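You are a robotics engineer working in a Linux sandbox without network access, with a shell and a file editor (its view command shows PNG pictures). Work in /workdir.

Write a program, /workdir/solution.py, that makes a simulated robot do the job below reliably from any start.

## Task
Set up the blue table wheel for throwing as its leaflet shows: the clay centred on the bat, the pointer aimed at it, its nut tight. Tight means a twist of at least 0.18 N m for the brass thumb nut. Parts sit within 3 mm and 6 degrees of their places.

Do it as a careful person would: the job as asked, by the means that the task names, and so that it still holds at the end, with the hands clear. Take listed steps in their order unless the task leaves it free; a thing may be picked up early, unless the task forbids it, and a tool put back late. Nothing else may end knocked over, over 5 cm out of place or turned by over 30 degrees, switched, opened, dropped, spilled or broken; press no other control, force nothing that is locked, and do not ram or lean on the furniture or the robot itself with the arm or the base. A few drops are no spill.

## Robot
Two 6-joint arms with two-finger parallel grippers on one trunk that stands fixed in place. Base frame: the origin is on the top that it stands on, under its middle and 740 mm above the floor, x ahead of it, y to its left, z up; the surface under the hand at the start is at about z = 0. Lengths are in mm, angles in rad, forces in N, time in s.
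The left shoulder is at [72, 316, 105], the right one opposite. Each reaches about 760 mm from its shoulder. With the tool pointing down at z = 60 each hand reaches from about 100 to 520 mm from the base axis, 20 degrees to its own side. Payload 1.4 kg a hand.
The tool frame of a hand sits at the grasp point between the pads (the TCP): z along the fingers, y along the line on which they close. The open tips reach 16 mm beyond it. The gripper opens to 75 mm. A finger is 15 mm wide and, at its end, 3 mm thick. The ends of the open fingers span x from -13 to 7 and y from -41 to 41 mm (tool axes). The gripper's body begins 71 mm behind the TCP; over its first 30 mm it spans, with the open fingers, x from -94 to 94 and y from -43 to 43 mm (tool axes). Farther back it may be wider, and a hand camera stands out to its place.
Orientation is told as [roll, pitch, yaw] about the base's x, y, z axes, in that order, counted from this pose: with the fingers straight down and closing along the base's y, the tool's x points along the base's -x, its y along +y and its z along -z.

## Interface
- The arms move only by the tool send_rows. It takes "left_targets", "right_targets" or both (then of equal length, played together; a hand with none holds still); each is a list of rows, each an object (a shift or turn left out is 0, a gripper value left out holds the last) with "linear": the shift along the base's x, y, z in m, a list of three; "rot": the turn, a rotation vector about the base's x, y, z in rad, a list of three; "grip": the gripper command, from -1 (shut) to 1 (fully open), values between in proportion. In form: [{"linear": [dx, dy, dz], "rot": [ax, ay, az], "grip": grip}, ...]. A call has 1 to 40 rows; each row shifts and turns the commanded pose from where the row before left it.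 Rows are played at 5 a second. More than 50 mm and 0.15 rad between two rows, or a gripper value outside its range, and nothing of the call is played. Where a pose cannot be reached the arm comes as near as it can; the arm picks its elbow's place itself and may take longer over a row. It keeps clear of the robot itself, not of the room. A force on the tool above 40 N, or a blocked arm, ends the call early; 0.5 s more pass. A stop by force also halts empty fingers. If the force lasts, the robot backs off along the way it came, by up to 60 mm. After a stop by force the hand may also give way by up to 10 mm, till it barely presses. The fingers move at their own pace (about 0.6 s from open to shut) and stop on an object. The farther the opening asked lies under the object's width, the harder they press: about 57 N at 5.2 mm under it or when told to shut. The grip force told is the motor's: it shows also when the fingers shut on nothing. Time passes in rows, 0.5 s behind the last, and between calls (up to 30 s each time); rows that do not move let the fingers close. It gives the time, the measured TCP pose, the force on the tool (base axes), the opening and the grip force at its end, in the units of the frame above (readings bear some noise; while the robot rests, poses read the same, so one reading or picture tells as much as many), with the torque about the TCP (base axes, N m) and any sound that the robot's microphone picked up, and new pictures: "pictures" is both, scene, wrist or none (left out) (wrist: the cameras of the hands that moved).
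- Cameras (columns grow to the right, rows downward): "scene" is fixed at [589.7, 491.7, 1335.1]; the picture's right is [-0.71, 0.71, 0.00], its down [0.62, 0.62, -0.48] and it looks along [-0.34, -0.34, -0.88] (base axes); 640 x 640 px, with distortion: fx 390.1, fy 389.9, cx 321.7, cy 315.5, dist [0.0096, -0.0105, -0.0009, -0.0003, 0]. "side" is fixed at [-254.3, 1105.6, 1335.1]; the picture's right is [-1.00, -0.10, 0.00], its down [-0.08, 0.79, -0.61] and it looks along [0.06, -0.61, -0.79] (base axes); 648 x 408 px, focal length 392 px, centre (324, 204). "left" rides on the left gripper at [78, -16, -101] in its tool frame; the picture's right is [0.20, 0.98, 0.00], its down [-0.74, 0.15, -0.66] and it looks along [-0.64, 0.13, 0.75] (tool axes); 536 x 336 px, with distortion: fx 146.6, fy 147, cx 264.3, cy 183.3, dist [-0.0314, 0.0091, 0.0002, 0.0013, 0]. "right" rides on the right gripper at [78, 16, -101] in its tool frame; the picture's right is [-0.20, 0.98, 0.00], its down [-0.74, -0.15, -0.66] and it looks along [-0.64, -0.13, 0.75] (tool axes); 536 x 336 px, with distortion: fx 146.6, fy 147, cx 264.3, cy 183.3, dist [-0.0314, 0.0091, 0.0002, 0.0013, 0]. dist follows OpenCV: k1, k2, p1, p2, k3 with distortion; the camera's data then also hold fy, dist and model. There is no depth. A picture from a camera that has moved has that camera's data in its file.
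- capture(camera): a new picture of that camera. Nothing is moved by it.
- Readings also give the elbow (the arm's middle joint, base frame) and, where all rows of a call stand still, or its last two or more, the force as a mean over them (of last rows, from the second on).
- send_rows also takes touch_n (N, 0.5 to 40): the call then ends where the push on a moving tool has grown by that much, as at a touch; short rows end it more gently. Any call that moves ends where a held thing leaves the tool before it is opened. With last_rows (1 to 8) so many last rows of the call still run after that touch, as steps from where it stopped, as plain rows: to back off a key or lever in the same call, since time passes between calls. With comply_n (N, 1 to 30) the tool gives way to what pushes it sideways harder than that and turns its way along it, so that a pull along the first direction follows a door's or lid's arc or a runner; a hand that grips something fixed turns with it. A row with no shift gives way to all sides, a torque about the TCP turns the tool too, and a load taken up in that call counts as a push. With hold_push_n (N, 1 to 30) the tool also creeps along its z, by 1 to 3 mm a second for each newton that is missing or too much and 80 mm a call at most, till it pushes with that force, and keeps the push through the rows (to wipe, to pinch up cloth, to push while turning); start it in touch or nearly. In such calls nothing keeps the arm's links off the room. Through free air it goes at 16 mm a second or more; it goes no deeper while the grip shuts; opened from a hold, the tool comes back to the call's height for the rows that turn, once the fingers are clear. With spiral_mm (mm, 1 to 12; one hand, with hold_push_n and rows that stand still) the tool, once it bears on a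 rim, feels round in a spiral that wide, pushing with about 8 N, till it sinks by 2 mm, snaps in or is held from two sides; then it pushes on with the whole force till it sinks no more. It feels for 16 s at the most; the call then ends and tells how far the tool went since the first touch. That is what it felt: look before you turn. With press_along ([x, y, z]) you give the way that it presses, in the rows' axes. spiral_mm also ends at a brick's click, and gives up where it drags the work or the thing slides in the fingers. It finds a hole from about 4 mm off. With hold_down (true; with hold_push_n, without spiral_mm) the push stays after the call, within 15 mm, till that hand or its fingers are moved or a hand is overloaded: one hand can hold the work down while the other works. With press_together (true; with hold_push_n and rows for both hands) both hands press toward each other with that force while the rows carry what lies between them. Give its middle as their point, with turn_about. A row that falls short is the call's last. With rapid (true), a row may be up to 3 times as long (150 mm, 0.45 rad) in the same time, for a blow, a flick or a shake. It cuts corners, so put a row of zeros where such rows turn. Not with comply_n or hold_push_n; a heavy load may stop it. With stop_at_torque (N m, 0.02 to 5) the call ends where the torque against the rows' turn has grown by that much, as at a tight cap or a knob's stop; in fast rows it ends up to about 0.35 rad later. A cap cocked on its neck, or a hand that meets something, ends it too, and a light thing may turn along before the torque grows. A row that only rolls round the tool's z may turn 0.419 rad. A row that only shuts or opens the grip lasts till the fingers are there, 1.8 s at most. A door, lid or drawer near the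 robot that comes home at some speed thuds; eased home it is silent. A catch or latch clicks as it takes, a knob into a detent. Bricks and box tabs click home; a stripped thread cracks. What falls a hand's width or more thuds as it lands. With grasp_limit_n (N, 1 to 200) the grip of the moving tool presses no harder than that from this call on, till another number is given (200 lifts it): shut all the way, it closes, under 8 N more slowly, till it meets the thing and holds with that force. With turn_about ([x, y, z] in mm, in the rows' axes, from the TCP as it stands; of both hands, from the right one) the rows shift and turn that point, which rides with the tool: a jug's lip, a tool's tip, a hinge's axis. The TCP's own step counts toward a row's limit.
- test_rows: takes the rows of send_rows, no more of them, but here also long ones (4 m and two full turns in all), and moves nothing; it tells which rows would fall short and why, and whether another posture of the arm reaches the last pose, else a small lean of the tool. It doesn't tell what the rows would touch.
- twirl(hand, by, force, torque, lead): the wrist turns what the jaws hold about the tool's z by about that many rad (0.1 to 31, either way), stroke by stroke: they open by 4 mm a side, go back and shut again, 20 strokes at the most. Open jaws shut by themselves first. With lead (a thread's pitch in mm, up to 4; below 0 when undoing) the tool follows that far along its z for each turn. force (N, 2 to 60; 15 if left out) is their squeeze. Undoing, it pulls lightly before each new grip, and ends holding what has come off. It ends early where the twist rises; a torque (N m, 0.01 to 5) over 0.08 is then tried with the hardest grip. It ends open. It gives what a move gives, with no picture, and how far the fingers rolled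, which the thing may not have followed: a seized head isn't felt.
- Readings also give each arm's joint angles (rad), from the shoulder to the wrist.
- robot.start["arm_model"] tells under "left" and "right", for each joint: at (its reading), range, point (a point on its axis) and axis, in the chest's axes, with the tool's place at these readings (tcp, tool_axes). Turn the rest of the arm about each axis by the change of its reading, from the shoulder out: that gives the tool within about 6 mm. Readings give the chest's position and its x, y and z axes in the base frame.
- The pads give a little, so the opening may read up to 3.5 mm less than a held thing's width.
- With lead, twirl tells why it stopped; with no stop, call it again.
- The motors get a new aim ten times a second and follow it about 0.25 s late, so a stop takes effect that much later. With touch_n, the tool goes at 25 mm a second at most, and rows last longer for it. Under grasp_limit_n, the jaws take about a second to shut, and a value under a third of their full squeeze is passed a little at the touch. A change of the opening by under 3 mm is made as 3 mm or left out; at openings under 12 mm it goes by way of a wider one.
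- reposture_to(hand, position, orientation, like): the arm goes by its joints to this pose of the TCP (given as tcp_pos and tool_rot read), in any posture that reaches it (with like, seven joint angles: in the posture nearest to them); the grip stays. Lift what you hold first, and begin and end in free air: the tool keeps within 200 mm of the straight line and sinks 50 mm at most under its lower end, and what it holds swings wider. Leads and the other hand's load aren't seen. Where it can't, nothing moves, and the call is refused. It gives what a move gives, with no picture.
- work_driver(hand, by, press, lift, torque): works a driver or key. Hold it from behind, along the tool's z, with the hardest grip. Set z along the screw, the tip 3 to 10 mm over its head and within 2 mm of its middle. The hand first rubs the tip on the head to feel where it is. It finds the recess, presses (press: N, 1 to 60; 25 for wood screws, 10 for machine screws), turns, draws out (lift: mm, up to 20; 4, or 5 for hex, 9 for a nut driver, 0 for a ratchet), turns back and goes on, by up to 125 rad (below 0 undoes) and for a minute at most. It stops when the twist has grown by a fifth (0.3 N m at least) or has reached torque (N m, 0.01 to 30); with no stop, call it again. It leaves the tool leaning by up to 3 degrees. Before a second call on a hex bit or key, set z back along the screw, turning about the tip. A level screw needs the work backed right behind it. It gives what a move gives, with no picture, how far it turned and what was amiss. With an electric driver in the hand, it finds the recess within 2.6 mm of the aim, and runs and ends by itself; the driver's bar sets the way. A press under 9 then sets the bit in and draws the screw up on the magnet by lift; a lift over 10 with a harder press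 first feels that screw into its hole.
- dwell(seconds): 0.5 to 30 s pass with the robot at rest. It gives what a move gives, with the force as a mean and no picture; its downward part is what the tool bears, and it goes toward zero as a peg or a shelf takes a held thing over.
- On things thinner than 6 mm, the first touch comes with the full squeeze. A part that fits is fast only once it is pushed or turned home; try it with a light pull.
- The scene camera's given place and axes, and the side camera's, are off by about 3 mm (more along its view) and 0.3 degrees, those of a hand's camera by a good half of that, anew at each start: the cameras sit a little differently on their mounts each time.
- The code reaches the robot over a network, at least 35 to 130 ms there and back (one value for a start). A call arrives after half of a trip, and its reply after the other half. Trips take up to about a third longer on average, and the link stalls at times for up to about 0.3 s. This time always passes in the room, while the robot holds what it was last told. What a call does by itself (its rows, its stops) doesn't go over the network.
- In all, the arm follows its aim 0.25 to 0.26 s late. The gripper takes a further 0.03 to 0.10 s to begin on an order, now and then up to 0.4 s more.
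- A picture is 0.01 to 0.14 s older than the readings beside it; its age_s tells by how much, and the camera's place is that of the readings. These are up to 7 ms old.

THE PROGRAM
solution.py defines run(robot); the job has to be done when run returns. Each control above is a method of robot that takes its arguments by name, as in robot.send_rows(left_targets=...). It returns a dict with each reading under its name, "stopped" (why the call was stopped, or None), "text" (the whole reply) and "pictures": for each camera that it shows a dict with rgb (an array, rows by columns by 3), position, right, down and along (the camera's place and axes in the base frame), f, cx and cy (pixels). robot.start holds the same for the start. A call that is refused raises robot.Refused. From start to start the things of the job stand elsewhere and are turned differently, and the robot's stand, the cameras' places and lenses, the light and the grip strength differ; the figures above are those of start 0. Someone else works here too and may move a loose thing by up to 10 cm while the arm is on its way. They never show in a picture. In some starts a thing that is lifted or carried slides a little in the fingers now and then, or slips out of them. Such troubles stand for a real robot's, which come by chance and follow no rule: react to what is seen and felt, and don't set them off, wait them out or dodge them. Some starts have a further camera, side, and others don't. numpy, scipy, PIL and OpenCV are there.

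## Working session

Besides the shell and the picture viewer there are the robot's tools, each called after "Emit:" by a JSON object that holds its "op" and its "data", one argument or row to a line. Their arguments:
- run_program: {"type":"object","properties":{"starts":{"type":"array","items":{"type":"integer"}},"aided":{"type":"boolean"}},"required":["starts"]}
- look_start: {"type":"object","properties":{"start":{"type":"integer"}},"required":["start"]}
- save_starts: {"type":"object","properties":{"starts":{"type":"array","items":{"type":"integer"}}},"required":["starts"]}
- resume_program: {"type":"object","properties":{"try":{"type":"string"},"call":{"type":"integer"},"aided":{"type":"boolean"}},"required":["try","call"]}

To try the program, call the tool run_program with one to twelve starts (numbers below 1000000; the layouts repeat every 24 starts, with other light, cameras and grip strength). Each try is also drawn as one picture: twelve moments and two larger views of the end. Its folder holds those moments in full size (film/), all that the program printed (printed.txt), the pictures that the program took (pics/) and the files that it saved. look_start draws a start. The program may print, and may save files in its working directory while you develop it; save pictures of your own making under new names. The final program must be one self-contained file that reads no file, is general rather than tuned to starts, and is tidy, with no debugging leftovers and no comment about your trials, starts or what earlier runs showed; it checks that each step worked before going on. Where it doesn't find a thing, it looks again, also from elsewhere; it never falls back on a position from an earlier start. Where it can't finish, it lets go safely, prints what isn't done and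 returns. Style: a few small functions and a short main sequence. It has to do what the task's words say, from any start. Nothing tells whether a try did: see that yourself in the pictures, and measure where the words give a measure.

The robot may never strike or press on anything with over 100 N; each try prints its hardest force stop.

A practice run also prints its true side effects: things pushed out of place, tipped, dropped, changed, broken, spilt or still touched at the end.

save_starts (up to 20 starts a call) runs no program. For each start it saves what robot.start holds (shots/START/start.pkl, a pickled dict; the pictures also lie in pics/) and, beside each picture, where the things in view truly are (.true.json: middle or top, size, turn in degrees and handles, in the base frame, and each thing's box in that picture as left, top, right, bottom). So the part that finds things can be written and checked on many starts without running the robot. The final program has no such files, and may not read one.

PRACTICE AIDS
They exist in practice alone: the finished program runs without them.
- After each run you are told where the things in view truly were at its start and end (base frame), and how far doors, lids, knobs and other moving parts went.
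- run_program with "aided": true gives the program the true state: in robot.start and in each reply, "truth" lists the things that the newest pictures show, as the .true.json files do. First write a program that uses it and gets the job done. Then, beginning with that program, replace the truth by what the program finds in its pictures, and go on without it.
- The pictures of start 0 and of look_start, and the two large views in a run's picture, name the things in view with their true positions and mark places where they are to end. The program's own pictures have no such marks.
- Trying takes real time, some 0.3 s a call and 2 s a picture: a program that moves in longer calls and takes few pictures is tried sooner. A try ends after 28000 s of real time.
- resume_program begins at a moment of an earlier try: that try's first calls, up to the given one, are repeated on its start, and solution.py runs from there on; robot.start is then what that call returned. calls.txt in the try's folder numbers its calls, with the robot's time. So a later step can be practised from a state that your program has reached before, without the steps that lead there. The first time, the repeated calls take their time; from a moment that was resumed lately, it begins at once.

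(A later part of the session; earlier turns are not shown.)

Emit:
{"op": "run_program", "data": {
  "starts": [1200,1201,1202,1203,1204,1205,1206,1207,1208,1209,1210,1211]
}}

```text
start 1200: the program ran to its end; ended at 1281 s after 692 calls; force stops 0; side effects: none; picture: runs/067_start1200/film.png
truly, at the start (base frame, mm): splash pan half middle [353.0, 448.0, 20.0], turned 0.0 degrees; splash pan half middle [371.0, 597.0, 20.0], turned -5.0 degrees; aluminium head middle [253.0, -2.0, 10.0], turned -90.0 degrees; small red bat middle [487.0, 1.0, 33.0], turned -95.0 degrees; stiff clay ball middle [177.0, -139.0, 22.0], turned -86.0 degrees; bat pin middle [353.0, -144.0, 29.0], turned -92.0 degrees; bat pin middle [398.0, -146.0, 29.0], turned -92.0 degrees; gauge post middle [448.0, -148.0, 72.0], turned -92.0 degrees; gauge pointer middle [557.0, 488.0, 8.0], turned -95.0 degrees; brass thumb nut middle [407.0, -208.0, 7.0], turned -108.0 degrees; banded barrel middle [360.0, -360.0, 37.0], turned -90.0 degrees; blue bar die middle [416.0, -270.0, 5.0], turned -90.0 degrees; red strap die middle [338.0, -270.0, 5.0], turned -90.0 degrees; clay slug middle [475.0, -355.0, 24.0], turned -90.0 degrees; white piston middle [495.0, -270.0, 19.0], turned -90.0 degrees; pin rack middle [403.0, -146.0, 15.0], turned -92.0 degrees
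truly, at the end (base frame, mm): splash pan half middle [319.0, 229.0, 86.0], turned 90.0 degrees; splash pan half middle [441.0, 231.0, 86.0], turned -90.0 degrees; aluminium head middle [380.0, 230.0, 104.0], turned -90.0 degrees; small red bat middle [380.0, 230.0, 119.0], turned -91.0 degrees; stiff clay ball middle [381.0, 230.0, 145.0], turned -3.0 degrees; bat pin middle [380.0, 172.0, 113.0], turned -92.0 degrees; gauge post middle [482.0, 129.0, 134.0], turned -45.0 degrees; gauge pointer middle [450.0, 161.0, 183.0], turned -45.0 degrees; brass thumb nut middle [481.0, 129.0, 198.0], turned -102.0 degrees; banded barrel middle [360.0, -360.0, 37.0], turned -90.0 degrees; die ring middle [265.0, -360.0, 7.0], turned -90.0 degrees; clay slug middle [475.0, -355.0, 24.0], turned -90.0 degrees; red strap die middle [338.0, -270.0, 5.0], turned -90.0 degrees; yellow coil die middle [260.0, -270.0, 5.0], turned -90.0 degrees; table wheel middle [380.0, 230.0, 56.0], turned -90.0 degrees; blue bar die middle [416.0, -270.0, 5.0], turned -90.0 degrees

start 1201: the program ran to its end; ended at 1480 s after 791 calls; force stops 0; side effects: none; picture: runs/067_start1201/film.png
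truly, at the start (base frame, mm): splash pan half middle [375.0, 437.0, 20.0], turned -1.0 degrees; splash pan half middle [373.0, 587.0, 20.0], turned -4.0 degrees; aluminium head middle [315.0, -14.0, 10.0], turned -92.0 degrees; small red bat middle [491.0, -3.0, 33.0], turned -92.0 degrees; stiff clay ball middle [221.0, -149.0, 22.0], turned -119.0 degrees; bat pin middle [362.0, -183.0, 29.0], turned -75.0 degrees; bat pin middle [405.0, -171.0, 29.0], turned -75.0 degrees; gauge post middle [453.0, -158.0, 72.0], turned -75.0 degrees; gauge pointer middle [538.0, 434.0, 8.0], turned -89.0 degrees; brass thumb nut middle [630.0, -73.0, 7.0], turned -105.0 degrees; table wheel middle [380.0, 230.0, 56.0], turned -90.0 degrees; banded barrel middle [360.0, -360.0, 37.0], turned -90.0 degrees; blue bar die middle [416.0, -270.0, 5.0], turned -90.0 degrees; red strap die middle [338.0, -270.0, 5.0], turned -90.0 degrees; clay slug middle [475.0, -355.0, 24.0], turned -90.0 degrees; white piston middle [495.0, -270.0, 19.0], turned -90.0 degrees
truly, at the end (base frame, mm): splash pan half middle [319.0, 229.0, 86.0], turned 89.0 degrees; splash pan half middle [441.0, 230.0, 86.0], turned -91.0 degrees; aluminium head middle [380.0, 230.0, 104.0], turned -89.0 degrees; small red bat middle [381.0, 230.0, 119.0], turned -89.0 degrees; stiff clay ball middle [379.0, 230.0, 145.0], turned -31.0 degrees; bat pin middle [381.0, 173.0, 113.0], turned -62.0 degrees; gauge post middle [481.0, 128.0, 134.0], turned -44.0 degrees; gauge pointer middle [450.0, 160.0, 183.0], turned -45.0 degrees; brass thumb nut middle [481.0, 129.0, 198.0], turned -169.0 degrees; banded barrel middle [360.0, -360.0, 37.0], turned -90.0 degrees; die ring middle [265.0, -360.0, 7.0], turned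 -90.0 degrees; clay slug middle [475.0, -355.0, 24.0], turned -90.0 degrees; red strap die middle [338.0, -270.0, 5.0], turned -90.0 degrees; table wheel middle [380.0, 230.0, 56.0], turned -90.0 degrees; yellow coil die middle [260.0, -270.0, 5.0], turned -90.0 degrees; blue bar die middle [416.0, -270.0, 5.0], turned -90.0 degrees

start 1202: the program ran to its end; ended at 1270 s after 686 calls; force stops 0; side effects: none; picture: runs/067_start1202/film.png
truly, at the start (base frame, mm): splash pan half middle [326.0, 354.0, 20.0], turned -1.0 degrees; splash pan half middle [376.0, 508.0, 20.0], turned 0.0 degrees; aluminium head middle [251.0, -102.0, 10.0], turned -82.0 degrees; small red bat middle [496.0, -98.0, 33.0], turned -89.0 degrees; stiff clay ball middle [274.0, -276.0, 22.0], turned -61.0 degrees; bat pin middle [363.0, -255.0, 29.0], turned -83.0 degrees; bat pin middle [408.0, -249.0, 29.0], turned -83.0 degrees; gauge post middle [458.0, -243.0, 72.0], turned -83.0 degrees; gauge pointer middle [493.0, 351.0, 8.0], turned -90.0 degrees; brass thumb nut middle [552.0, -217.0, 7.0], turned -70.0 degrees; pin rack middle [413.0, -249.0, 15.0], turned -83.0 degrees; blue bar die middle [416.0, -370.0, 5.0], turned -90.0 degrees; red strap die middle [338.0, -370.0, 5.0], turned -90.0 degrees; white piston middle [495.0, -370.0, 19.0], turned -90.0 degrees; banded barrel middle [360.0, -460.0, 37.0], turned -90.0 degrees; table wheel middle [380.0, 130.0, 56.0], turned -90.0 degrees
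truly, at the end (base frame, mm): splash pan half middle [318.0, 130.0, 86.0], turned 90.0 degrees; splash pan half middle [440.0, 131.0, 86.0], turned -90.0 degrees; aluminium head middle [380.0, 130.0, 104.0], turned -90.0 degrees; small red bat middle [380.0, 130.0, 119.0], turned -90.0 degrees; stiff clay ball middle [380.0, 131.0, 145.0], turned -53.0 degrees; bat pin middle [380.0, 72.0, 113.0], turned -76.0 degrees; gauge post middle [482.0, 28.0, 134.0], turned -49.0 degrees; gauge pointer middle [451.0, 60.0, 183.0], turned -46.0 degrees; brass thumb nut middle [481.0, 28.0, 198.0], turned -51.0 degrees; banded barrel middle [360.0, -460.0, 37.0], turned -90.0 degrees; red strap die middle [338.0, -370.0, 5.0], turned -90.0 degrees; die ring middle [265.0, -460.0, 7.0], turned -90.0 degrees; yellow coil die middle [260.0, -370.0, 5.0], turned -90.0 degrees; blue bar die middle [416.0, -370.0, 5.0], turned -90.0 degrees; clay slug middle [475.0, -455.0, 24.0], turned -90.0 degrees; white piston middle [495.0, -370.0, 19.0], turned -90.0 degrees

start 1203: the program ran to its end; ended at 1142 s after 644 calls; force stops 0; side effects: none; picture: runs/067_start1203/film.png
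truly, at the start (base frame, mm): splash pan half middle [333.0, 362.0, 20.0], turned 0.0 degrees; splash pan half middle [380.0, 499.0, 20.0], turned 0.0 degrees; aluminium head middle [285.0, -93.0, 10.0], turned -84.0 degrees; small red bat middle [498.0, -102.0, 33.0], turned -90.0 degrees; stiff clay ball middle [193.0, -249.0, 22.0], turned -77.0 degrees; bat pin middle [351.0, -238.0, 29.0], turned -82.0 degrees; bat pin middle [396.0, -232.0, 29.0], turned -82.0 degrees; gauge post middle [445.0, -225.0, 72.0], turned -82.0 degrees; gauge pointer middle [545.0, 324.0, 8.0], turned -90.0 degrees; brass thumb nut middle [587.0, -234.0, 7.0], turned -84.0 degrees; pin rack middle [401.0, -231.0, 15.0], turned -82.0 degrees; blue bar die middle [416.0, -370.0, 5.0], turned -90.0 degrees; red strap die middle [338.0, -370.0, 5.0], turned -90.0 degrees; white piston middle [495.0, -370.0, 19.0], turned -90.0 degrees; table wheel middle [380.0, 130.0, 56.0], turned -90.0 degrees; banded barrel middle [360.0, -460.0, 37.0], turned -90.0 degrees
truly, at the end (base frame, mm): splash pan half middle [319.0, 129.0, 86.0], turned 91.0 degrees; splash pan half middle [442.0, 131.0, 86.0], turned -90.0 degrees; aluminium head middle [380.0, 130.0, 104.0], turned -90.0 degrees; small red bat middle [380.0, 132.0, 119.0], turned -90.0 degrees; stiff clay ball middle [380.0, 131.0, 145.0], turned -83.0 degrees; bat pin middle [380.0, 73.0, 113.0], turned -61.0 degrees; gauge post middle [482.0, 29.0, 134.0], turned -48.0 degrees; gauge pointer middle [450.0, 60.0, 183.0], turned -44.0 degrees; brass thumb nut middle [481.0, 29.0, 198.0], turned -111.0 degrees; banded barrel middle [360.0, -460.0, 37.0], turned -90.0 degrees; red strap die middle [338.0, -370.0, 5.0], turned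 -90.0 degrees; die ring middle [265.0, -460.0, 7.0], turned -90.0 degrees; yellow coil die middle [260.0, -370.0, 5.0], turned -90.0 degrees; blue bar die middle [416.0, -370.0, 5.0], turned -90.0 degrees; clay slug middle [475.0, -455.0, 24.0], turned -90.0 degrees; white piston middle [495.0, -370.0, 19.0], turned -90.0 degrees

start 1204: the program ran to its end; ended at 1159 s after 679 calls; force stops 0; side effects: none; picture: runs/067_start1204/film.png
truly, at the start (base frame, mm): splash pan half middle [327.0, 449.0, 20.0], turned 1.0 degrees; splash pan half middle [378.0, 606.0, 20.0], turned 0.0 degrees; aluminium head middle [236.0, -6.0, 10.0], turned -87.0 degrees; small red bat middle [489.0, -3.0, 33.0], turned -90.0 degrees; stiff clay ball middle [165.0, -147.0, 22.0], turned -82.0 degrees; bat pin middle [339.0, -138.0, 29.0], turned -100.0 degrees; bat pin middle [384.0, -146.0, 29.0], turned -100.0 degrees; gauge post middle [433.0, -154.0, 72.0], turned -100.0 degrees; gauge pointer middle [544.0, 421.0, 8.0], turned -76.0 degrees; brass thumb nut middle [645.0, -67.0, 7.0], turned -91.0 degrees; table wheel middle [380.0, 230.0, 56.0], turned -90.0 degrees; banded barrel middle [360.0, -360.0, 37.0], turned -90.0 degrees; blue bar die middle [416.0, -270.0, 5.0], turned -90.0 degrees; red strap die middle [338.0, -270.0, 5.0], turned -90.0 degrees; clay slug middle [475.0, -355.0, 24.0], turned -90.0 degrees; white piston middle [495.0, -270.0, 19.0], turned -90.0 degrees
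truly, at the end (base frame, mm): splash pan half middle [319.0, 230.0, 86.0], turned 90.0 degrees; splash pan half middle [442.0, 230.0, 86.0], turned -90.0 degrees; aluminium head middle [380.0, 230.0, 104.0], turned -89.0 degrees; small red bat middle [380.0, 229.0, 119.0], turned -90.0 degrees; stiff clay ball middle [379.0, 229.0, 145.0], turned -10.0 degrees; bat pin middle [380.0, 172.0, 113.0], turned -90.0 degrees; gauge post middle [482.0, 129.0, 134.0], turned -46.0 degrees; gauge pointer middle [450.0, 160.0, 183.0], turned -45.0 degrees; brass thumb nut middle [481.0, 129.0, 198.0], turned -147.0 degrees; banded barrel middle [360.0, -360.0, 37.0], turned -90.0 degrees; die ring middle [265.0, -360.0, 7.0], turned -90.0 degrees; clay slug middle [475.0, -355.0, 24.0], turned -90.0 degrees; table wheel middle [380.0, 230.0, 56.0], turned -90.0 degrees; red strap die middle [338.0, -270.0, 5.0], turned -90.0 degrees; yellow coil die middle [260.0, -270.0, 5.0], turned -90.0 degrees; blue bar die middle [416.0, -270.0, 5.0], turned -90.0 degrees

start 1205: the program ran to its end; ended at 1186 s after 681 calls; force stops 0; side effects: none; picture: runs/067_start1205/film.png
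truly, at the start (base frame, mm): splash pan half middle [391.0, 334.0, 20.0], turned -1.0 degrees; splash pan half middle [384.0, 488.0, 20.0], turned 3.0 degrees; aluminium head middle [282.0, -92.0, 10.0], turned -94.0 degrees; small red bat middle [495.0, -101.0, 33.0], turned -86.0 degrees; stiff clay ball middle [145.0, -181.0, 22.0], turned -106.0 degrees; bat pin middle [338.0, -233.0, 29.0], turned -95.0 degrees; bat pin middle [383.0, -237.0, 29.0], turned -95.0 degrees; gauge post middle [433.0, -241.0, 72.0], turned -95.0 degrees; gauge pointer middle [568.0, 395.0, 8.0], turned -90.0 degrees; brass thumb nut middle [646.0, -128.0, 7.0], turned -81.0 degrees; pin rack middle [388.0, -237.0, 15.0], turned -95.0 degrees; blue bar die middle [416.0, -370.0, 5.0], turned -90.0 degrees; red strap die middle [338.0, -370.0, 5.0], turned -90.0 degrees; white piston middle [495.0, -370.0, 19.0], turned -90.0 degrees; banded barrel middle [360.0, -460.0, 37.0], turned -90.0 degrees; table wheel middle [380.0, 130.0, 56.0], turned -90.0 degrees
truly, at the end (base frame, mm): splash pan half middle [319.0, 130.0, 86.0], turned 90.0 degrees; splash pan half middle [440.0, 130.0, 86.0], turned -90.0 degrees; aluminium head middle [380.0, 130.0, 104.0], turned -90.0 degrees; small red bat middle [379.0, 130.0, 119.0], turned -90.0 degrees; stiff clay ball middle [379.0, 130.0, 145.0], turned -77.0 degrees; bat pin middle [380.0, 72.0, 113.0], turned -63.0 degrees; gauge post middle [482.0, 29.0, 134.0], turned -46.0 degrees; gauge pointer middle [450.0, 61.0, 183.0], turned -45.0 degrees; brass thumb nut middle [481.0, 29.0, 198.0], turned -143.0 degrees; banded barrel middle [360.0, -460.0, 37.0], turned -90.0 degrees; red strap die middle [338.0, -370.0, 5.0], turned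 -90.0 degrees; die ring middle [265.0, -460.0, 7.0], turned -90.0 degrees; yellow coil die middle [260.0, -370.0, 5.0], turned -90.0 degrees; blue bar die middle [416.0, -370.0, 5.0], turned -90.0 degrees; clay slug middle [475.0, -455.0, 24.0], turned -90.0 degrees; white piston middle [495.0, -370.0, 19.0], turned -90.0 degrees

start 1206: the program ran to its end; ended at 1412 s after 812 calls; force stops 0; side effects: none; picture: runs/067_start1206/film.png
truly, at the start (base frame, mm): splash pan half middle [363.0, 348.0, 20.0], turned 1.0 degrees; splash pan half middle [365.0, 500.0, 20.0], turned 3.0 degrees; aluminium head middle [280.0, -113.0, 10.0], turned -91.0 degrees; small red bat middle [490.0, -113.0, 33.0], turned -85.0 degrees; stiff clay ball middle [235.0, -239.0, 22.0], turned -78.0 degrees; bat pin middle [352.0, -249.0, 29.0], turned -107.0 degrees; bat pin middle [395.0, -261.0, 29.0], turned -107.0 degrees; gauge post middle [443.0, -276.0, 72.0], turned -107.0 degrees; gauge pointer middle [557.0, 417.0, 8.0], turned -122.0 degrees; brass thumb nut middle [629.0, -205.0, 7.0], turned -101.0 degrees; pin rack middle [400.0, -263.0, 15.0], turned -107.0 degrees; blue bar die middle [416.0, -370.0, 5.0], turned -90.0 degrees; red strap die middle [338.0, -370.0, 5.0], turned -90.0 degrees; white piston middle [495.0, -370.0, 19.0], turned -90.0 degrees; table wheel middle [380.0, 130.0, 56.0], turned -90.0 degrees; banded barrel middle [360.0, -460.0, 37.0], turned -90.0 degrees
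truly, at the end (base frame, mm): splash pan half middle [319.0, 129.0, 86.0], turned 90.0 degrees; splash pan half middle [441.0, 131.0, 86.0], turned -90.0 degrees; aluminium head middle [380.0, 130.0, 104.0], turned -92.0 degrees; small red bat middle [380.0, 131.0, 119.0], turned -92.0 degrees; stiff clay ball middle [380.0, 131.0, 145.0], turned -75.0 degrees; bat pin middle [379.0, 73.0, 113.0], turned -64.0 degrees; gauge post middle [481.0, 29.0, 134.0], turned -47.0 degrees; gauge pointer middle [450.0, 61.0, 183.0], turned -47.0 degrees; brass thumb nut middle [481.0, 29.0, 198.0], turned -94.0 degrees; banded barrel middle [360.0, -460.0, 37.0], turned -90.0 degrees; red strap die middle [338.0, -370.0, 5.0], turned -90.0 degrees; die ring middle [265.0, -460.0, 7.0], turned -90.0 degrees; yellow coil die middle [260.0, -370.0, 5.0], turned -90.0 degrees; blue bar die middle [416.0, -370.0, 5.0], turned -90.0 degrees; clay slug middle [475.0, -455.0, 24.0], turned -90.0 degrees; pin rack middle [400.0, -263.0, 15.0], turned -107.0 degrees

start 1207: the program ran to its end; ended at 1345 s after 725 calls; force stops 0; side effects: none; picture: runs/067_start1207/film.png
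truly, at the start (base frame, mm): splash pan half middle [389.0, 347.0, 20.0], turned -4.0 degrees; splash pan half middle [341.0, 501.0, 20.0], turned 2.0 degrees; aluminium head middle [246.0, -104.0, 10.0], turned -97.0 degrees; small red bat middle [492.0, -110.0, 33.0], turned -94.0 degrees; stiff clay ball middle [253.0, -280.0, 22.0], turned -117.0 degrees; bat pin middle [357.0, -248.0, 29.0], turned -118.0 degrees; bat pin middle [397.0, -269.0, 29.0], turned -118.0 degrees; gauge post middle [441.0, -293.0, 72.0], turned -118.0 degrees; gauge pointer middle [547.0, 415.0, 8.0], turned -94.0 degrees; brass thumb nut middle [557.0, -244.0, 7.0], turned -121.0 degrees; pin rack middle [402.0, -272.0, 15.0], turned -118.0 degrees; blue bar die middle [416.0, -370.0, 5.0], turned -90.0 degrees; red strap die middle [338.0, -370.0, 5.0], turned -90.0 degrees; white piston middle [495.0, -370.0, 19.0], turned -90.0 degrees; banded barrel middle [360.0, -460.0, 37.0], turned -90.0 degrees; table wheel middle [380.0, 130.0, 56.0], turned -90.0 degrees
truly, at the end (base frame, mm): splash pan half middle [319.0, 129.0, 86.0], turned 90.0 degrees; splash pan half middle [442.0, 130.0, 86.0], turned -90.0 degrees; aluminium head middle [380.0, 130.0, 104.0], turned -90.0 degrees; small red bat middle [381.0, 132.0, 119.0], turned -90.0 degrees; stiff clay ball middle [381.0, 130.0, 145.0], turned -100.0 degrees; bat pin middle [380.0, 73.0, 113.0], turned -74.0 degrees; gauge post middle [482.0, 29.0, 134.0], turned -43.0 degrees; gauge pointer middle [450.0, 60.0, 183.0], turned -45.0 degrees; brass thumb nut middle [481.0, 29.0, 198.0], turned -102.0 degrees; banded barrel middle [360.0, -460.0, 37.0], turned -90.0 degrees; red strap die middle [338.0, -370.0,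 5.0], turned -90.0 degrees; die ring middle [265.0, -460.0, 7.0], turned -90.0 degrees; yellow coil die middle [260.0, -370.0, 5.0], turned -90.0 degrees; blue bar die middle [416.0, -370.0, 5.0], turned -90.0 degrees; clay slug middle [475.0, -455.0, 24.0], turned -90.0 degrees; pin rack middle [401.0, -271.0, 15.0], turned -118.0 degrees

start 1208: the program ran to its end; ended at 2269 s after 977 calls; force stops 0; side effects: none; picture: runs/067_start1208/film.png
truly, at the start (base frame, mm): splash pan half middle [392.0, 347.0, 20.0], turned 1.0 degrees; splash pan half middle [380.0, 499.0, 20.0], turned 0.0 degrees; aluminium head middle [293.0, -98.0, 10.0], turned -80.0 degrees; small red bat middle [495.0, -104.0, 33.0], turned -90.0 degrees; stiff clay ball middle [205.0, -241.0, 22.0], turned -107.0 degrees; bat pin middle [370.0, -266.0, 29.0], turned -98.0 degrees; bat pin middle [414.0, -272.0, 29.0], turned -98.0 degrees; gauge post middle [464.0, -279.0, 72.0], turned -98.0 degrees; gauge pointer middle [555.0, 346.0, 8.0], turned -95.0 degrees; brass thumb nut middle [537.0, -260.0, 7.0], turned -62.0 degrees; pin rack middle [419.0, -272.0, 15.0], turned -98.0 degrees; blue bar die middle [416.0, -370.0, 5.0], turned -90.0 degrees; red strap die middle [338.0, -370.0, 5.0], turned -90.0 degrees; white piston middle [495.0, -370.0, 19.0], turned -90.0 degrees; banded barrel middle [360.0, -460.0, 37.0], turned -90.0 degrees; table wheel middle [380.0, 130.0, 56.0], turned -90.0 degrees
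truly, at the end (base frame, mm): splash pan half middle [319.0, 129.0, 86.0], turned 90.0 degrees; splash pan half middle [441.0, 131.0, 86.0], turned -90.0 degrees; aluminium head middle [380.0, 130.0, 104.0], turned -89.0 degrees; small red bat middle [379.0, 131.0, 119.0], turned -89.0 degrees; stiff clay ball middle [379.0, 131.0, 145.0], turned -57.0 degrees; bat pin middle [380.0, 73.0, 113.0], turned -60.0 degrees; gauge post middle [482.0, 28.0, 134.0], turned 132.0 degrees; gauge pointer middle [450.0, 60.0, 183.0], turned -45.0 degrees; brass thumb nut middle [481.0, 29.0, 198.0], turned -38.0 degrees; banded barrel middle [360.0, -460.0, 37.0], turned -90.0 degrees; red strap die middle [338.0, -370.0, 5.0], turned -90.0 degrees; die ring middle [265.0, -460.0, 7.0], turned -90.0 degrees; yellow coil die middle [260.0, -370.0, 5.0], turned -90.0 degrees; blue bar die middle [416.0, -370.0, 5.0], turned -90.0 degrees; clay slug middle [475.0, -455.0, 24.0], turned -90.0 degrees; pin rack middle [419.0, -272.0, 15.0], turned -98.0 degrees

start 1209: the program ran to its end; ended at 1493 s after 739 calls; force stops 0; side effects: none; picture: runs/067_start1209/film.png
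truly, at the start (base frame, mm): splash pan half middle [334.0, 455.0, 20.0], turned 0.0 degrees; splash pan half middle [380.0, 599.0, 20.0], turned 0.0 degrees; aluminium head middle [290.0, -19.0, 10.0], turned -89.0 degrees; small red bat middle [488.0, 1.0, 33.0], turned -95.0 degrees; stiff clay ball middle [186.0, -160.0, 22.0], turned -78.0 degrees; bat pin middle [351.0, -148.0, 29.0], turned -97.0 degrees; bat pin middle [396.0, -154.0, 29.0], turned -97.0 degrees; gauge post middle [445.0, -160.0, 72.0], turned -97.0 degrees; gauge pointer middle [522.0, 447.0, 8.0], turned -85.0 degrees; brass thumb nut middle [630.0, -73.0, 7.0], turned -93.0 degrees; banded barrel middle [360.0, -360.0, 37.0], turned -90.0 degrees; blue bar die middle [416.0, -270.0, 5.0], turned -90.0 degrees; red strap die middle [338.0, -270.0, 5.0], turned -90.0 degrees; clay slug middle [475.0, -355.0, 24.0], turned -90.0 degrees; white piston middle [495.0, -270.0, 19.0], turned -90.0 degrees; pin rack middle [400.0, -154.0, 15.0], turned -97.0 degrees
truly, at the end (base frame, mm): splash pan half middle [319.0, 230.0, 86.0], turned 90.0 degrees; splash pan half middle [441.0, 231.0, 86.0], turned -90.0 degrees; aluminium head middle [380.0, 230.0, 104.0], turned -90.0 degrees; small red bat middle [379.0, 229.0, 119.0], turned -90.0 degrees; stiff clay ball middle [379.0, 229.0, 145.0], turned 3.0 degrees; bat pin middle [380.0, 171.0, 113.0], turned -91.0 degrees; gauge post middle [481.0, 129.0, 134.0], turned -46.0 degrees; gauge pointer middle [449.0, 160.0, 183.0], turned -45.0 degrees; brass thumb nut middle [481.0, 129.0, 198.0], turned 177.0 degrees; banded barrel middle [360.0, -360.0, 37.0], turned -90.0 degrees; die ring middle [265.0, -360.0, 7.0], turned -90.0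 degrees; clay slug middle [475.0, -355.0, 24.0], turned -90.0 degrees; red strap die middle [338.0, -270.0, 5.0], turned -90.0 degrees; table wheel middle [380.0, 230.0, 56.0], turned -90.0 degrees; yellow coil die middle [260.0, -270.0, 5.0], turned -90.0 degrees; blue bar die middle [416.0, -270.0, 5.0], turned -90.0 degrees

start 1210: the program ran to its end; ended at 1133 s after 643 calls; force stops 0; side effects: none; picture: runs/067_start1210/film.png
truly, at the start (base frame, mm): splash pan half middle [311.0, 441.0, 20.0], turned 4.0 degrees; splash pan half middle [343.0, 593.0, 20.0], turned 3.0 degrees; aluminium head middle [261.0, 6.0, 10.0], turned -90.0 degrees; small red bat middle [486.0, 9.0, 33.0], turned -90.0 degrees; stiff clay ball middle [232.0, -165.0, 22.0], turned -87.0 degrees; bat pin middle [356.0, -148.0, 29.0], turned -103.0 degrees; bat pin middle [400.0, -158.0, 29.0], turned -103.0 degrees; gauge post middle [448.0, -169.0, 72.0], turned -103.0 degrees; gauge pointer middle [487.0, 434.0, 8.0], turned -68.0 degrees; brass thumb nut middle [526.0, -176.0, 7.0], turned -117.0 degrees; banded barrel middle [360.0, -360.0, 37.0], turned -90.0 degrees; blue bar die middle [416.0, -270.0, 5.0], turned -90.0 degrees; red strap die middle [338.0, -270.0, 5.0], turned -90.0 degrees; clay slug middle [475.0, -355.0, 24.0], turned -90.0 degrees; white piston middle [495.0, -270.0, 19.0], turned -90.0 degrees; pin rack middle [405.0, -159.0, 15.0], turned -103.0 degrees
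truly, at the end (base frame, mm): splash pan half middle [319.0, 230.0, 86.0], turned 90.0 degrees; splash pan half middle [440.0, 230.0, 86.0], turned -90.0 degrees; aluminium head middle [381.0, 230.0, 104.0], turned -90.0 degrees; small red bat middle [381.0, 229.0, 119.0], turned -90.0 degrees; stiff clay ball middle [380.0, 230.0, 145.0], turned -16.0 degrees; bat pin middle [381.0, 287.0, 113.0], turned -75.0 degrees; bat pin middle [381.0, 172.0, 113.0], turned -94.0 degrees; gauge post middle [482.0, 128.0, 134.0], turned -48.0 degrees; gauge pointer middle [452.0, 162.0, 183.0], turned -49.0 degrees; brass thumb nut middle [481.0, 129.0, 198.0], turned -96.0 degrees; banded barrel middle [360.0, -360.0, 37.0], turned -90.0 degrees; die ring middle [265.0, -360.0, 7.0], turned -90.0 degrees; clay slug middle [475.0, -355.0, 24.0], turned -90.0 degrees; red strap die middle [338.0, -270.0, 5.0], turned -90.0 degrees; table wheel middle [380.0, 230.0, 56.0], turned -90.0 degrees; yellow coil die middle [260.0, -270.0, 5.0], turned -90.0 degrees
Stopped: the left arm was held up on its way (out of reach). Not done: tightening the nut, checking the clay, aiming the pointer.

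start 1211: the program ran to its end; ended at 1295 s after 671 calls; force stops 0; side effects: none; picture: runs/067_start1211/film.png
truly, at the start (base frame, mm): splash pan half middle [332.0, 439.0, 20.0], turned 2.0 degrees; splash pan half middle [370.0, 592.0, 20.0], turned -5.0 degrees; aluminium head middle [317.0, -14.0, 10.0], turned -89.0 degrees; small red bat middle [494.0, 3.0, 33.0], turned -90.0 degrees; stiff clay ball middle [274.0, -164.0, 22.0], turned -65.0 degrees; bat pin middle [353.0, -145.0, 29.0], turned -99.0 degrees; bat pin middle [398.0, -152.0, 29.0], turned -99.0 degrees; gauge post middle [447.0, -160.0, 72.0], turned -99.0 degrees; gauge pointer middle [509.0, 434.0, 8.0], turned -113.0 degrees; brass thumb nut middle [575.0, -156.0, 7.0], turned -67.0 degrees; banded barrel middle [360.0, -360.0, 37.0], turned -90.0 degrees; blue bar die middle [416.0, -270.0, 5.0], turned -90.0 degrees; red strap die middle [338.0, -270.0, 5.0], turned -90.0 degrees; clay slug middle [475.0, -355.0, 24.0], turned -90.0 degrees; white piston middle [495.0, -270.0, 19.0], turned -90.0 degrees; pin rack middle [403.0, -153.0, 15.0], turned -99.0 degrees
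truly, at the end (base frame, mm): splash pan half middle [320.0, 230.0, 86.0], turned 90.0 degrees; splash pan half middle [441.0, 229.0, 86.0], turned -90.0 degrees; aluminium head middle [380.0, 230.0, 104.0], turned -89.0 degrees; small red bat middle [380.0, 229.0, 119.0], turned -90.0 degrees; stiff clay ball middle [380.0, 230.0, 145.0], turned -7.0 degrees; bat pin middle [381.0, 172.0, 113.0], turned -89.0 degrees; gauge post middle [481.0, 129.0, 134.0], turned -45.0 degrees; gauge pointer middle [450.0, 160.0, 183.0], turned -46.0 degrees; brass thumb nut middle [481.0, 129.0, 198.0], turned -142.0 degrees; banded barrel middle [360.0, -360.0, 37.0], turned -90.0 degrees; die ring middle [265.0, -360.0, 7.0], turned -90.0 degrees; clay slug middle [475.0, -355.0, 24.0], turned -90.0 degrees; table wheel middle [380.0, 230.0, 56.0], turned -90.0 degrees; red strap die middle [338.0, -270.0, 5.0], turned -90.0 degrees; yellow coil die middle [260.0, -270.0, 5.0], turned -90.0 degrees; blue bar die middle [416.0, -270.0, 5.0], turned -90.0 degrees
```

```bash
cd /workdir; tail -32 runs/067_start1210/calls.txt | cut -c1-260; ls runs/067_start1210; cat src/60_arm.py
```

```text
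612 1081.4 s send_rows
613 1082.2 s send_rows
614 1083.6 s send_rows
615 1084.7 s send_rows
616 1085.6 s send_rows
617 1086.8 s send_rows
618 1088.0 s send_rows
619 1089.3 s send_rows
620 1090.5 s send_rows
621 1091.3 s send_rows
622 1092.6 s send_rows
623 1093.8 s send_rows
624 1094.6 s send_rows
625 1095.9 s send_rows
626 1097.0 s send_rows
627 1097.8 s send_rows
628 1099.2 s send_rows
629 1100.4 s send_rows
630 1101.2 s send_rows
631 1102.7 s send_rows
632 1103.8 s send_rows
633 1104.7 s send_rows
634 1105.9 s send_rows
635 1107.3 s send_rows
636 1108.1 s send_rows
637 1116.6 s send_rows
638 1123.1 s send_rows
639 1124.1 s send_rows
640 1125.1 s send_rows
641 1125.9 s send_rows
642 1131.8 s send_rows
643 1132.6 s send_rows
calls.txt
film
film.png
pics
printed.txt
solution.py
# ------------------------------------------------------------------- the arms

PLAY = np.array([0.003, 0.0016, 0.0016, 0.003, 0.003, 0.0035])
# Joint offsets, sag for each N m, play, and the shift and turn of the arm's foot and of its tool.
MODEL_MEAN = np.r_[[0] * 6, [0, 0.0008, 0.0012, 0.004, 0.013, -0.015], [0] * 6, [2, 0, -1.5, 0, -0.015, 0], [0] * 6]
MODEL_SIGMA = np.r_[[0.008, 0.01, 0.012, 0.045, 0.035, 0.04], [0.001, 0.0008, 0.0012, 0.005, 0.007, 0.015], PLAY,
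                    [2, 2, 3, 0.005, 0.008, 0.003], [2, 2, 2, 0.006, 0.006, 0.012]]
NO_LOAD = (0, 0, 0), 0.0


def rows_along(poses, grip):
    rows = [offset(A, B) for A, B in zip(poses, poses[1:])]
    return [dict(linear=list(v[:3] / 1000), rot=list(v[3:]), **({} if grip is None else {'grip': grip})) for v in rows]


def grip_for(opening):
    return None if opening is None else float(np.clip(opening / 37.5 - 1, -1, 1))


def least_gap(points, solids):
    return min([points[:, 2].min()] + [solid.gap(place(to_solid, points)).min() for to_solid, _, solid in solids])


def room(balls, solids, spare=0.0):
    """The least gap from the balls to the table, the solids and another arm's bulk, as a share of the gap that they need."""
    points, size, need = balls[:, :3], balls[:, 3], 0.5 + balls[:, 3] / 3 + spare
    least = ((points[:, 2] - size) / need).min()
    for entry in solids:
        if isinstance(entry, np.ndarray):
            gap = (cdist(points, entry[:, :3]) - entry[:, 3]).min(1) - np.where(size > 0, 65, 30)
            least = min(least, ((gap - size) / need).min())
            continue
        to_solid, middle, solid = entry
        near = norm(points - middle, axis=1) < solid.radius + size + need
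        if near.any():
            least = min(least, ((solid.gap(place(to_solid, points[near])) - size[near]) / need[near]).min())
    return min(least, 1.0)


class Arm:
    """An arm and its hand. Its pose is where the tool truly is, its reading what the motors tell."""

    def __init__(self, cell, side):
        self.cell, self.side, self.belief = cell, side, cell.belief
        self.chain = Chain(1 if side == 'right' else -1)
        self.index = self.belief.add(MODEL_SIGMA)
        self.plays = itertools.cycle([self.belief.add(PLAY) for _ in range(5)] + [self.index[12:18]])
        self.hold, self.payload, self.q, self.balked = None, NO_LOAD, np.zeros(6), []
        self.fingers = {s: Body(self.belief, np.eye(4), parent=self, shape=FINGERS[s], name='finger') for s in FINGERS}
        self.palm = Body(self.belief, np.eye(4), parent=self, shape=PALM, name='palm')
        self.read(cell.robot.start)
        self.assume_errors()
        picture = cell.robot.start['pictures'][side]
        camera = pose(picture['position'])
        camera[:3, :3] = Rotation.from_matrix(np.transpose([picture[k] for k in ('right', 'down', 'along')])).as_matrix()
        self.camera = Body(self.belief, inv(self.reading) @ camera, [1.7] * 3 + [0.003] * 3, self)
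        self.gain, self.parked = gain_for(picture), self.bulk(self.lookout(-25 * self.chain.sign))

    def assume_errors(self):
        """The joints' offsets turn the tool by some degrees, but shift it only a little where it starts."""
        screws, A = self.chain.screws(self.frames), np.eye(30)
        A[18:21, :6] = np.cross(self.reading[:3, 3], screws[3:].T).T - screws[:3]
        self.belief.mean[self.index] = MODEL_MEAN
        self.belief.cov[np.ix_(self.index, self.index)] = A * MODEL_SIGMA ** 2 @ A.T

    def read(self, reply):
        self.reading = pose(reply[self.side + '_tcp_pos'], Rotation.from_euler('xyz', reply[self.side + '_tool_rot']).as_rotvec()) @ DOWN
        self.opening, self.force = reply[self.side + '_grip_width'], np.array(reply[self.side + '_contact_force'])
        self.twist = reply[self.side + '_wrist_torque'][2]
        q, _ = self.chain.joints(self.reading)
        self.belief.fade(self.index[12:18], np.exp(-np.abs(q - self.q) / 0.15), PLAY)
        self.q, self.frames = q, self.chain.frames(q)
        self.loads = self.chain.loads(self.frames, self.payload)
        for side, finger in self.fingers.items():
            finger.T = pose(side * self.opening / 2 * Y)

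    def true_pose(self, q, loads):
        offsets, sag, play, foot, tip = self.belief.mean[self.index].reshape(5, 6)
        return step(foot) @ self.chain.frames(q + offsets + sag * loads + play)[6] @ step(tip)

    @property
    def pose(self):
        return self.true_pose(self.q, self.loads)

    def jacobian(self):
        J, screws = np.zeros((6, len(self.belief.mean))), self.chain.screws(self.frames)
        J[:, self.index] = np.hstack([screws, screws * self.loads, screws, np.eye(6), adjoint(self.pose)])
        return J

    def aim(self, T):
        """The reading at which the tool truly is at T."""
        A = T
        for _ in range(3):
            q, _ = self.chain.joints(A)
            frames = self.chain.frames(q)
            A = frames[6] @ inv(self.true_pose(q, self.chain.loads(frames, self.payload))) @ T
        return A

    def balls(self, frames=None, T=None, opening=None):
        """Balls that fill the arm and its hand, as they are or with the tool at T."""
        frames, T = (self.frames, self.pose) if frames is None else (frames, T)
        hand = place_balls(T, hand_balls(round(self.opening if opening is None else opening), self.chain.sign))
        return np.vstack([hand] + [place_balls(frames[k], balls) for k, balls in ARM_BALLS.items()])

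    def lookout(self, azimuth, out=0.0):
        """The frames with the hand high over the top and its camera looking down."""
        return self.chain.frames(np.array([self.chain.sign * azimuth * DEG, out, 1.35 - out, 1.4, np.pi / 2, 0]))

    def bulk(self, frames):
        """Balls that the other arm keeps out of when this one stands so."""
        upper_arm = place_balls(frames[1], np.array([(0, 0, z, 40 if z > 0 else 62) for z in range(-80, 300, 68)]))
        return np.vstack([self.balls(frames, frames[6], 75)[-17:], upper_arm])

    @property
    def other(self):
        return next(arm for arm in self.cell.arms if arm is not self)

    @property
    def held(self):
        return [thing for thing in self.cell.things if thing.parent is self]

    def posture(self, T):
        """The joint angles for a true pose, and how far they and their readings are from the limits."""
        q, margin = self.chain.joints(T)
        return q, min(margin + 0.02, self.chain.joints(self.aim(T))[1]) if -0.02 < margin < 0.25 else margin

    def ease(self, T, opening, solids):
        """How well the arm can stand with its tool at T: 1 is in comfort, below 0 not at all."""
        q, margin = self.posture(T)
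        if margin < 0.03:
            return margin - 0.03
        balls = self.balls(self.chain.frames(q), T, opening)
        camera, palm = norm((place(T, np.array([self.camera.T[:3, 3], (-44, 0, -75)])) - self.chain.links[0])[:, :2], axis=1)
        off_foot = min(max(0.1, camera / 50 - 1.7), (palm - 140) / 25)
        ease = min((margin - 0.03) / 0.15, off_foot, room(balls, solids + [self.other.parked]))
        return ease * 0.3 ** sum(apart(T, other) < 20 for other in self.balked)

    def travel(self, T, opening=None):
        """Goes to the true pose T in an arc by the joints, clear of everything."""
        for _ in range(3):
            stopped = self.send([self.chain.frames(q)[6] for q in self.route(T, opening)[1:]], opening)['stopped']
            if norm(offset(self.pose, T)[:3]) < 18:
                return
            if stopped:
                break
        self.balked.append(T)
        raise Failed(f'the {self.side} arm was held up on its way ({stopped or "out of reach"})')

    def route(self, T, opening):
        """The lowest arc that has room."""
        solids, best = self.cell.solids(self.held) + [self.other.bulk(self.other.frames)], (-np.inf, None)
        for knots in self.detours(self.aim(T)):
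            path = self.arc(knots)
            best = max(best, (self.clearance(path, opening, solids), path), key=lambda b: b[0])
            if best[0] > 0.85:
                break
        if best[0] < -0.1:
            self.balked.append(T)
            raise Failed(f'no clear way for the {self.side} arm')
        log('   route', round(best[0], 2), max(self.chain.frames(q)[6][2, 3] for q in best[1]).round())
        return best[1]

    def detours(self, reading):
        """Fours of postures that span ever higher ways to a reading: first over both ends, then with the arm drawn in."""
        chance, (goal, _) = np.random.default_rng(0), self.chain.joints(reading)
        for rise in np.linspace(0, 300, 50):
            over = [self.chain.joints(lifted(T, rise * chance.uniform(0.3, 1)))[0] for T in (self.reading, reading)]
            yield np.array([self.q, *over, goal])
        for rise in np.linspace(0.2, 1.6, 100):
            high = np.r_[chance.uniform([-0.7, 0.7, 1.0], [0.3, 1.3, 1.4]), np.pi / 2]
            knots = self.q + np.outer([0, *chance.uniform([0, 0.7], [0.3, 1]), 1], goal - self.q)
            knots[1:3, 1:5] += rise * chance.uniform(0.3, 1, (2, 1)) * (high - knots[1:3, 1:5])
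            yield knots

    def arc(self, knots):
        """Postures along the curve that four postures span, a row apart, slow at both ends."""
        def curve(n):
            t = np.linspace(0, 1, n + 1)[:, None]
            t = t - 0.7 * np.sin(2 * np.pi * t) / (2 * np.pi)
            blend = np.hstack([(1 - t) ** 3, 3 * t * (1 - t) ** 2, 3 * t * t * (1 - t), t ** 3])
            return (blend @ knots).clip(np.minimum(LOWER + 0.13, ends.min(0)), np.maximum(UPPER - 0.13, ends.max(0)))
        ends = knots[::3].clip(LOWER + 0.02, UPPER - 0.02)
        poses = [self.chain.frames(q)[6] for q in curve(12)]
        steps = np.array([offset(A, B) for A, B in zip(poses, poses[1:])])
        return curve(int(12 * max(norm(steps[:, :3], axis=1).max() / 40, norm(steps[:, 3:], axis=1).max() / 0.125)) + 2)

    def clearance(self, path, opening, solids):
        """The room for the arm and its load along a path; it needs more, the farther it is from the ends."""
        frames = [self.chain.frames(q) for q in path]
        load = [np.c_[place(part.local, part.shape.points), np.zeros(len(part.shape.points))] for part in self.held]
        balls, spare = [], []
        for row, (q, F) in enumerate(zip(path[1:], frames[1:])):
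            T = self.true_pose(q, self.chain.loads(F, self.payload))
            away = min(apart(F[6], end[6]) for end in (frames[0], frames[-1]))
            balls.append(np.vstack([self.balls(F, T, opening if row > 1 else None)] + [place_balls(T, b) for b in load]))
            spare.append(np.full(len(balls[-1]), min(0.35 * away, 20)))
        return room(np.vstack(balls), solids, np.concatenate(spare))

    def call(self, control, **options):
        reply = getattr(self.cell.robot, control)(**options)
        for arm in self.cell.arms:
            arm.read(reply)
        return reply

    def send(self, readings, opening=None, **options):
        """Goes through these readings, a row to each; gives the last reply."""
        rows = rows_along([self.reading, *readings], grip_for(opening))
        for k in range(0, len(rows), 40):
            reply = self.call('send_rows', **{self.side + '_targets': rows[k:k + 40]}, **options)
            if self.held and (self.opening < self.hold.grasp.width / 2 or 'left the tool' in (reply['stopped'] or '')):
                raise Lost(self.held[0], 'slipped out of the fingers')
            if reply['stopped']:
                break
        return reply

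    def move(self, T, opening=None, pace=25, **options):
        """Goes straight to the true pose T, by pace mm a row."""
        v = offset(self.reading, self.chain.within_range(self.aim(self.chain.within_range(T))))
        n = int(max(norm(v[:3]) / pace, norm(v[3:]) / 0.12)) + 1
        return self.send([shifted(self.reading, v * (k + 1) / n) for k in range(n)], opening, **options)

    def reach(self, T, within=0.7, **options):
        """Moves to T and takes up what the soft joints leave undone, unless something is in the way."""
        for share in (1, 0.7, 0.6, 0.6, 0.5):
            way = norm(offset(self.pose, T)[:3])
            stopped = self.move(between(self.pose, T, share), **options)['stopped']
            left = offset(self.pose, T)
            if stopped or norm(left[:3]) > max(7, 0.7 * way) or norm(left * [1, 1, 0.6, 40, 40, 40]) < within:
                break

    def swing(self, centre, angle, sink=0.0, **options):
        """Turns the hand about the upright through a point."""
        start, shares = self.pose, np.linspace(0, 1, int(abs(angle) / 0.1) + 2)[1:]
        poses = [pose(centre - sink * min(4 * s, 1) * Z, angle * s * Z) @ pose(-centre) @ start for s in shares]
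        return self.send([self.aim(T) for T in poses], **options)

    def grip(self, opening, **options):
        return self.send([self.reading], opening, **options)

    def frozen(self):
        """The camera, the palm and the fingers, tied to the present posture."""
        still, bodies = copy.copy(self), [copy.copy(body) for body in (self.camera, self.palm, *self.fingers.values())]
        for body in bodies:
            body.parent = still
        return bodies

    def view(self, picture=None):
        picture = picture or self.grip(None, pictures='wrist')['pictures'][self.side]
        (camera, *hand), others = self.frozen(), self.other.balls()
        return View(picture, self.gain, camera, hand + self.other.frozen()[2:], self.cell.things, others[others[:, 3] > 8])

    def snapshot(self, *wanted):
        """Looks, and gives the view for later use; it keeps the joints' present play to itself."""
        view = self.view()
        self.look(*wanted, view=view)
        self.index = np.r_[self.index[:12], next(self.plays), self.index[18:]]
        self.belief.fade(self.index[12:18], 0, PLAY)
        return view

    def look(self, *wanted, view=None):
        """Takes a picture and learns from all that it shows; gives how well each thing fits."""
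        view = view or self.view()
        if self.opening > 60 and not self.held:
            for finger in view.hand[1:3]:
                view.observe(finger)
        eye = self.camera.pose[:3, 3]
        near = [b for b in self.cell.things if b not in wanted and norm(b.pose[:3, 3] - eye) < 450 + b.shape.radius]
        fits = {body: view.observe(body, body in wanted) for body in [*wanted, *near]}
        for part in self.held:
            if part.name == 'post' and fits[part] > THERE and (fall := view.run_out(part)) > 3:
                log('NOTE ran out', fall)
                part.T = part.T @ pose(-fall * Z)
                part.loosen([0, 0, fall / 2, 0, 0, 0], part.pose)
                part.loosen(*part.slack)
                fits[part] = view.observe(part)
        return fits
```

View /workdir/runs/067_start1210/film.png

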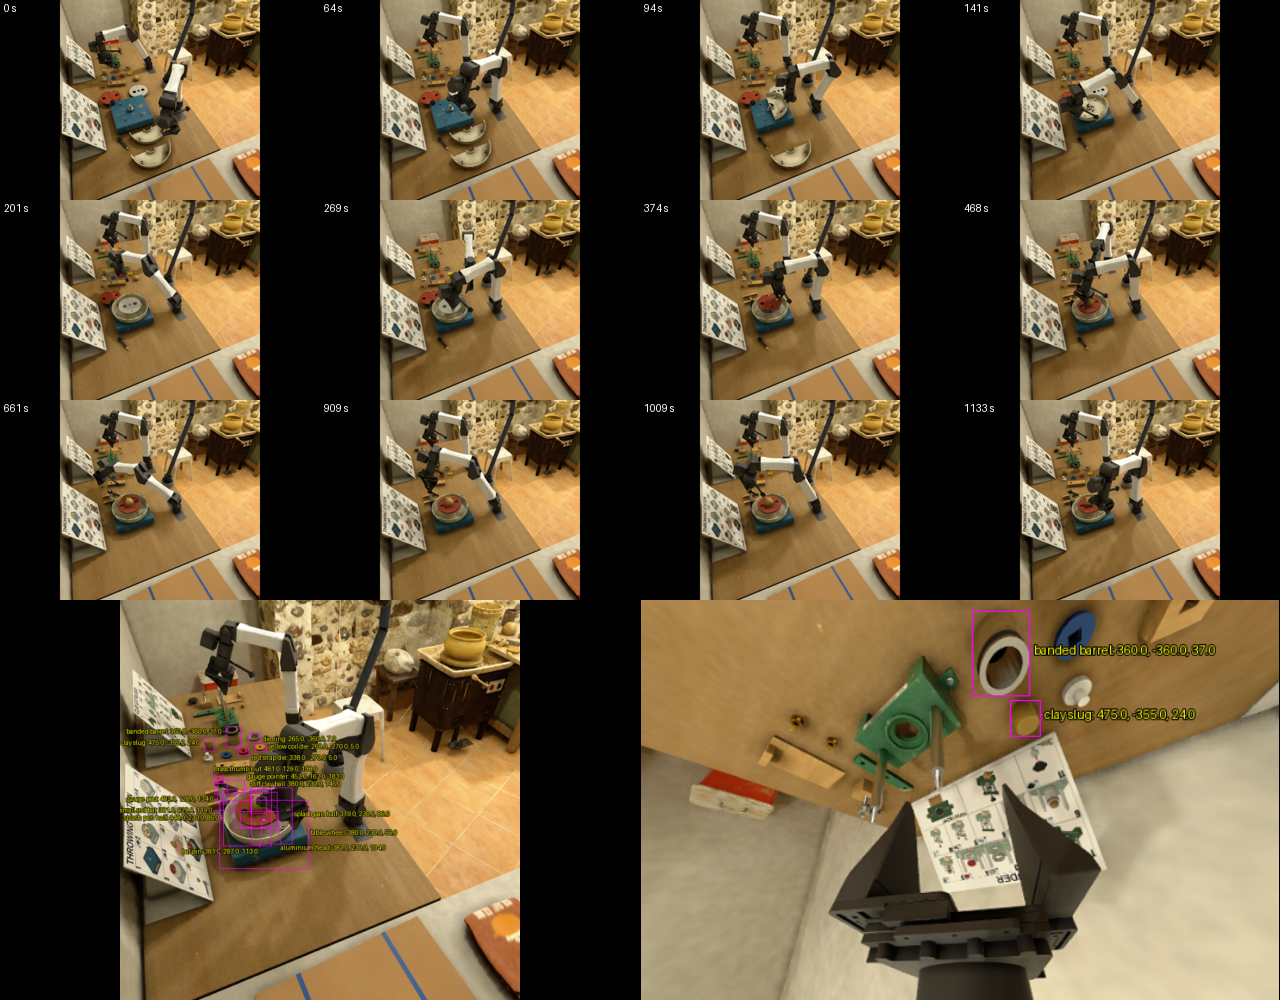

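```bash
cd /workdir && python build.py devhook.py; cat src/30_kinematics.py
```

```text
2137 lines
# ----------------------------------------------------------------- kinematics

LOWER = np.array([-2.583, -1.536, 0.035, -1.536, 0.035, -2.059])
UPPER = np.array([3.019, 2.059, 3.054, 1.536, 3.107, 2.059])
STRAIGHT = np.array([0, 0, np.pi / 2, 0, np.pi / 2, 0])
FLANGE = pose((166.3, 0, -44), np.pi / 2 * Y)
MASSES = [(1, (0, 0, 132), 1.4), (2, (120, 0, 55), 1.0), (3, (50, 0, 40), 0.45),
          (4, (10, 0, 0), 0.4), (6, (-35, 0, -90), 0.7)]


class Chain:
    """The joints of one arm; sign is 1 for the right arm and -1 for the left."""

    def __init__(self, sign):
        self.sign = sign
        self.links = np.array([(60, -300 * sign, 105), (20, 0, 0), (0, 0, 264), (245, 0, 60), (74, 0, 0), (0, 0, 0)])
        self.axes = np.array([sign * Z, Y, Y, Y, -sign * Z, sign * X])

    def frames(self, q):
        """The frames of the six joints and of the tool."""
        F = list(itertools.accumulate(map(pose, self.links, self.axes * (q - STRAIGHT)[:, None]), np.matmul))
        return np.array(F + [F[-1] @ FLANGE])

    def screws(self, F):
        """The motion that each joint gives, one to a column."""
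        axes = (F[:6, :3, :3] @ self.axes[:, :, None])[:, :, 0]
        return np.c_[np.cross(F[:6, :3, 3], axes), axes].T

    def loads(self, F, payload):
        """The torque of gravity on each joint, in N m."""
        screws, torque = self.screws(F), np.zeros(6)
        for link, point, mass in MASSES + [(6, *payload)]:
            x, y, _ = place(F[link], np.array(point))
            torque[:link + 1] -= 9.8e-3 * mass * (np.array([0, 0, 1, y, -x, 0]) @ screws)[:link + 1]
        return torque

    def joints(self, T):
        """The joint angles for a pose of the tool, and how far they are from their limits."""
        x, y, z = T[:3, 3] - 44 * T[:3, 0] - 166.3 * T[:3, 2] - self.links[0]
        heading = np.arctan2(y, x)
        M = spin(-heading) @ T
        yaw, pitch = np.arcsin(np.clip(M[1, 2], -1, 1)), np.arctan2(-M[2, 2], M[0, 2])
        M = spin(-yaw) @ spin(-pitch, Y) @ M
        out, up = np.hypot(x, y) - 20 - 74 * np.cos(pitch), z + 74 * np.sin(pitch)
        forearm, reach = np.hypot(245, 60), np.hypot(out, up)
        bend = np.arccos(np.clip((reach ** 2 - 264 ** 2 - forearm ** 2) / (2 * 264 * forearm), -1, 1))
        shoulder = np.arctan2(out, up) - np.arctan2(forearm * np.sin(bend), 264 + forearm * np.cos(bend))
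        elbow = bend + np.arctan2(60, 245)
        q = np.array([self.sign * heading, shoulder, elbow, pitch + np.pi / 2 - shoulder - elbow,
                      np.pi / 2 - self.sign * yaw, self.sign * np.arctan2(M[2, 1], M[1, 1])])
        return q, min((q - LOWER).min(), (UPPER - q).min(), (264 + forearm - reach) / 100)

    def within_range(self, T):
        """The pose at T's place that is turned just so far that no joint comes to its stop."""
        for _ in range(3):
            near = self.frames(self.joints(T)[0].clip(LOWER + 0.005, UPPER - 0.005))[6]
            T = pose(T[:3, 3] - near[:3, 3]) @ near
        return T


@functools.lru_cache
def hand_balls(opening, sign):
    """Balls (x, y, z, r) in the tool frame that fill the fingers, the palm and the camera."""
    balls = []
    for side in (1, -1):
        for z, x0, x1, thick in ((14.5, -2, 5.5, 3), (8, -9, 5, 4), (0, -16, 4.5, 5.3), (-12, -25, 3.5, 7.4),
                                 (-25, -34, 1, 13), (-38, -44, -2, 18), (-52, -68, -7, 28)):
            count = 2 + int((x1 - x0) / max(thick, 6))
            balls += [(x, side * (opening + thick) / 2, z, thick / 2) for x in np.linspace(x0, x1, count)]
        balls += [(x, side * y, -74, 15) for x in (-10, -44, -78) for y in (12, max(36, opening / 2 + 14))]
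    balls += [(x, sign * x / 5, -109, 6) for x in (0, 20, 40, 60)] + [(85.5, sign * 17.6, -109, 16)]
    return np.array(balls + [(-44, 0, -105, 33), (-44, 0, -140, 33), (-44, 0, -175, 36)])


ARM_BALLS = {2: np.array([(x, 0, 60, 36) for x in range(0, 250, 50)]),
             3: np.array([(0, 0, 0, 42), (37, 0, 40, 38), (74, 0, 55, 40)])}


def place_balls(T, balls):
    return np.c_[place(T, balls[:, :3]), balls[:, 3]]
```

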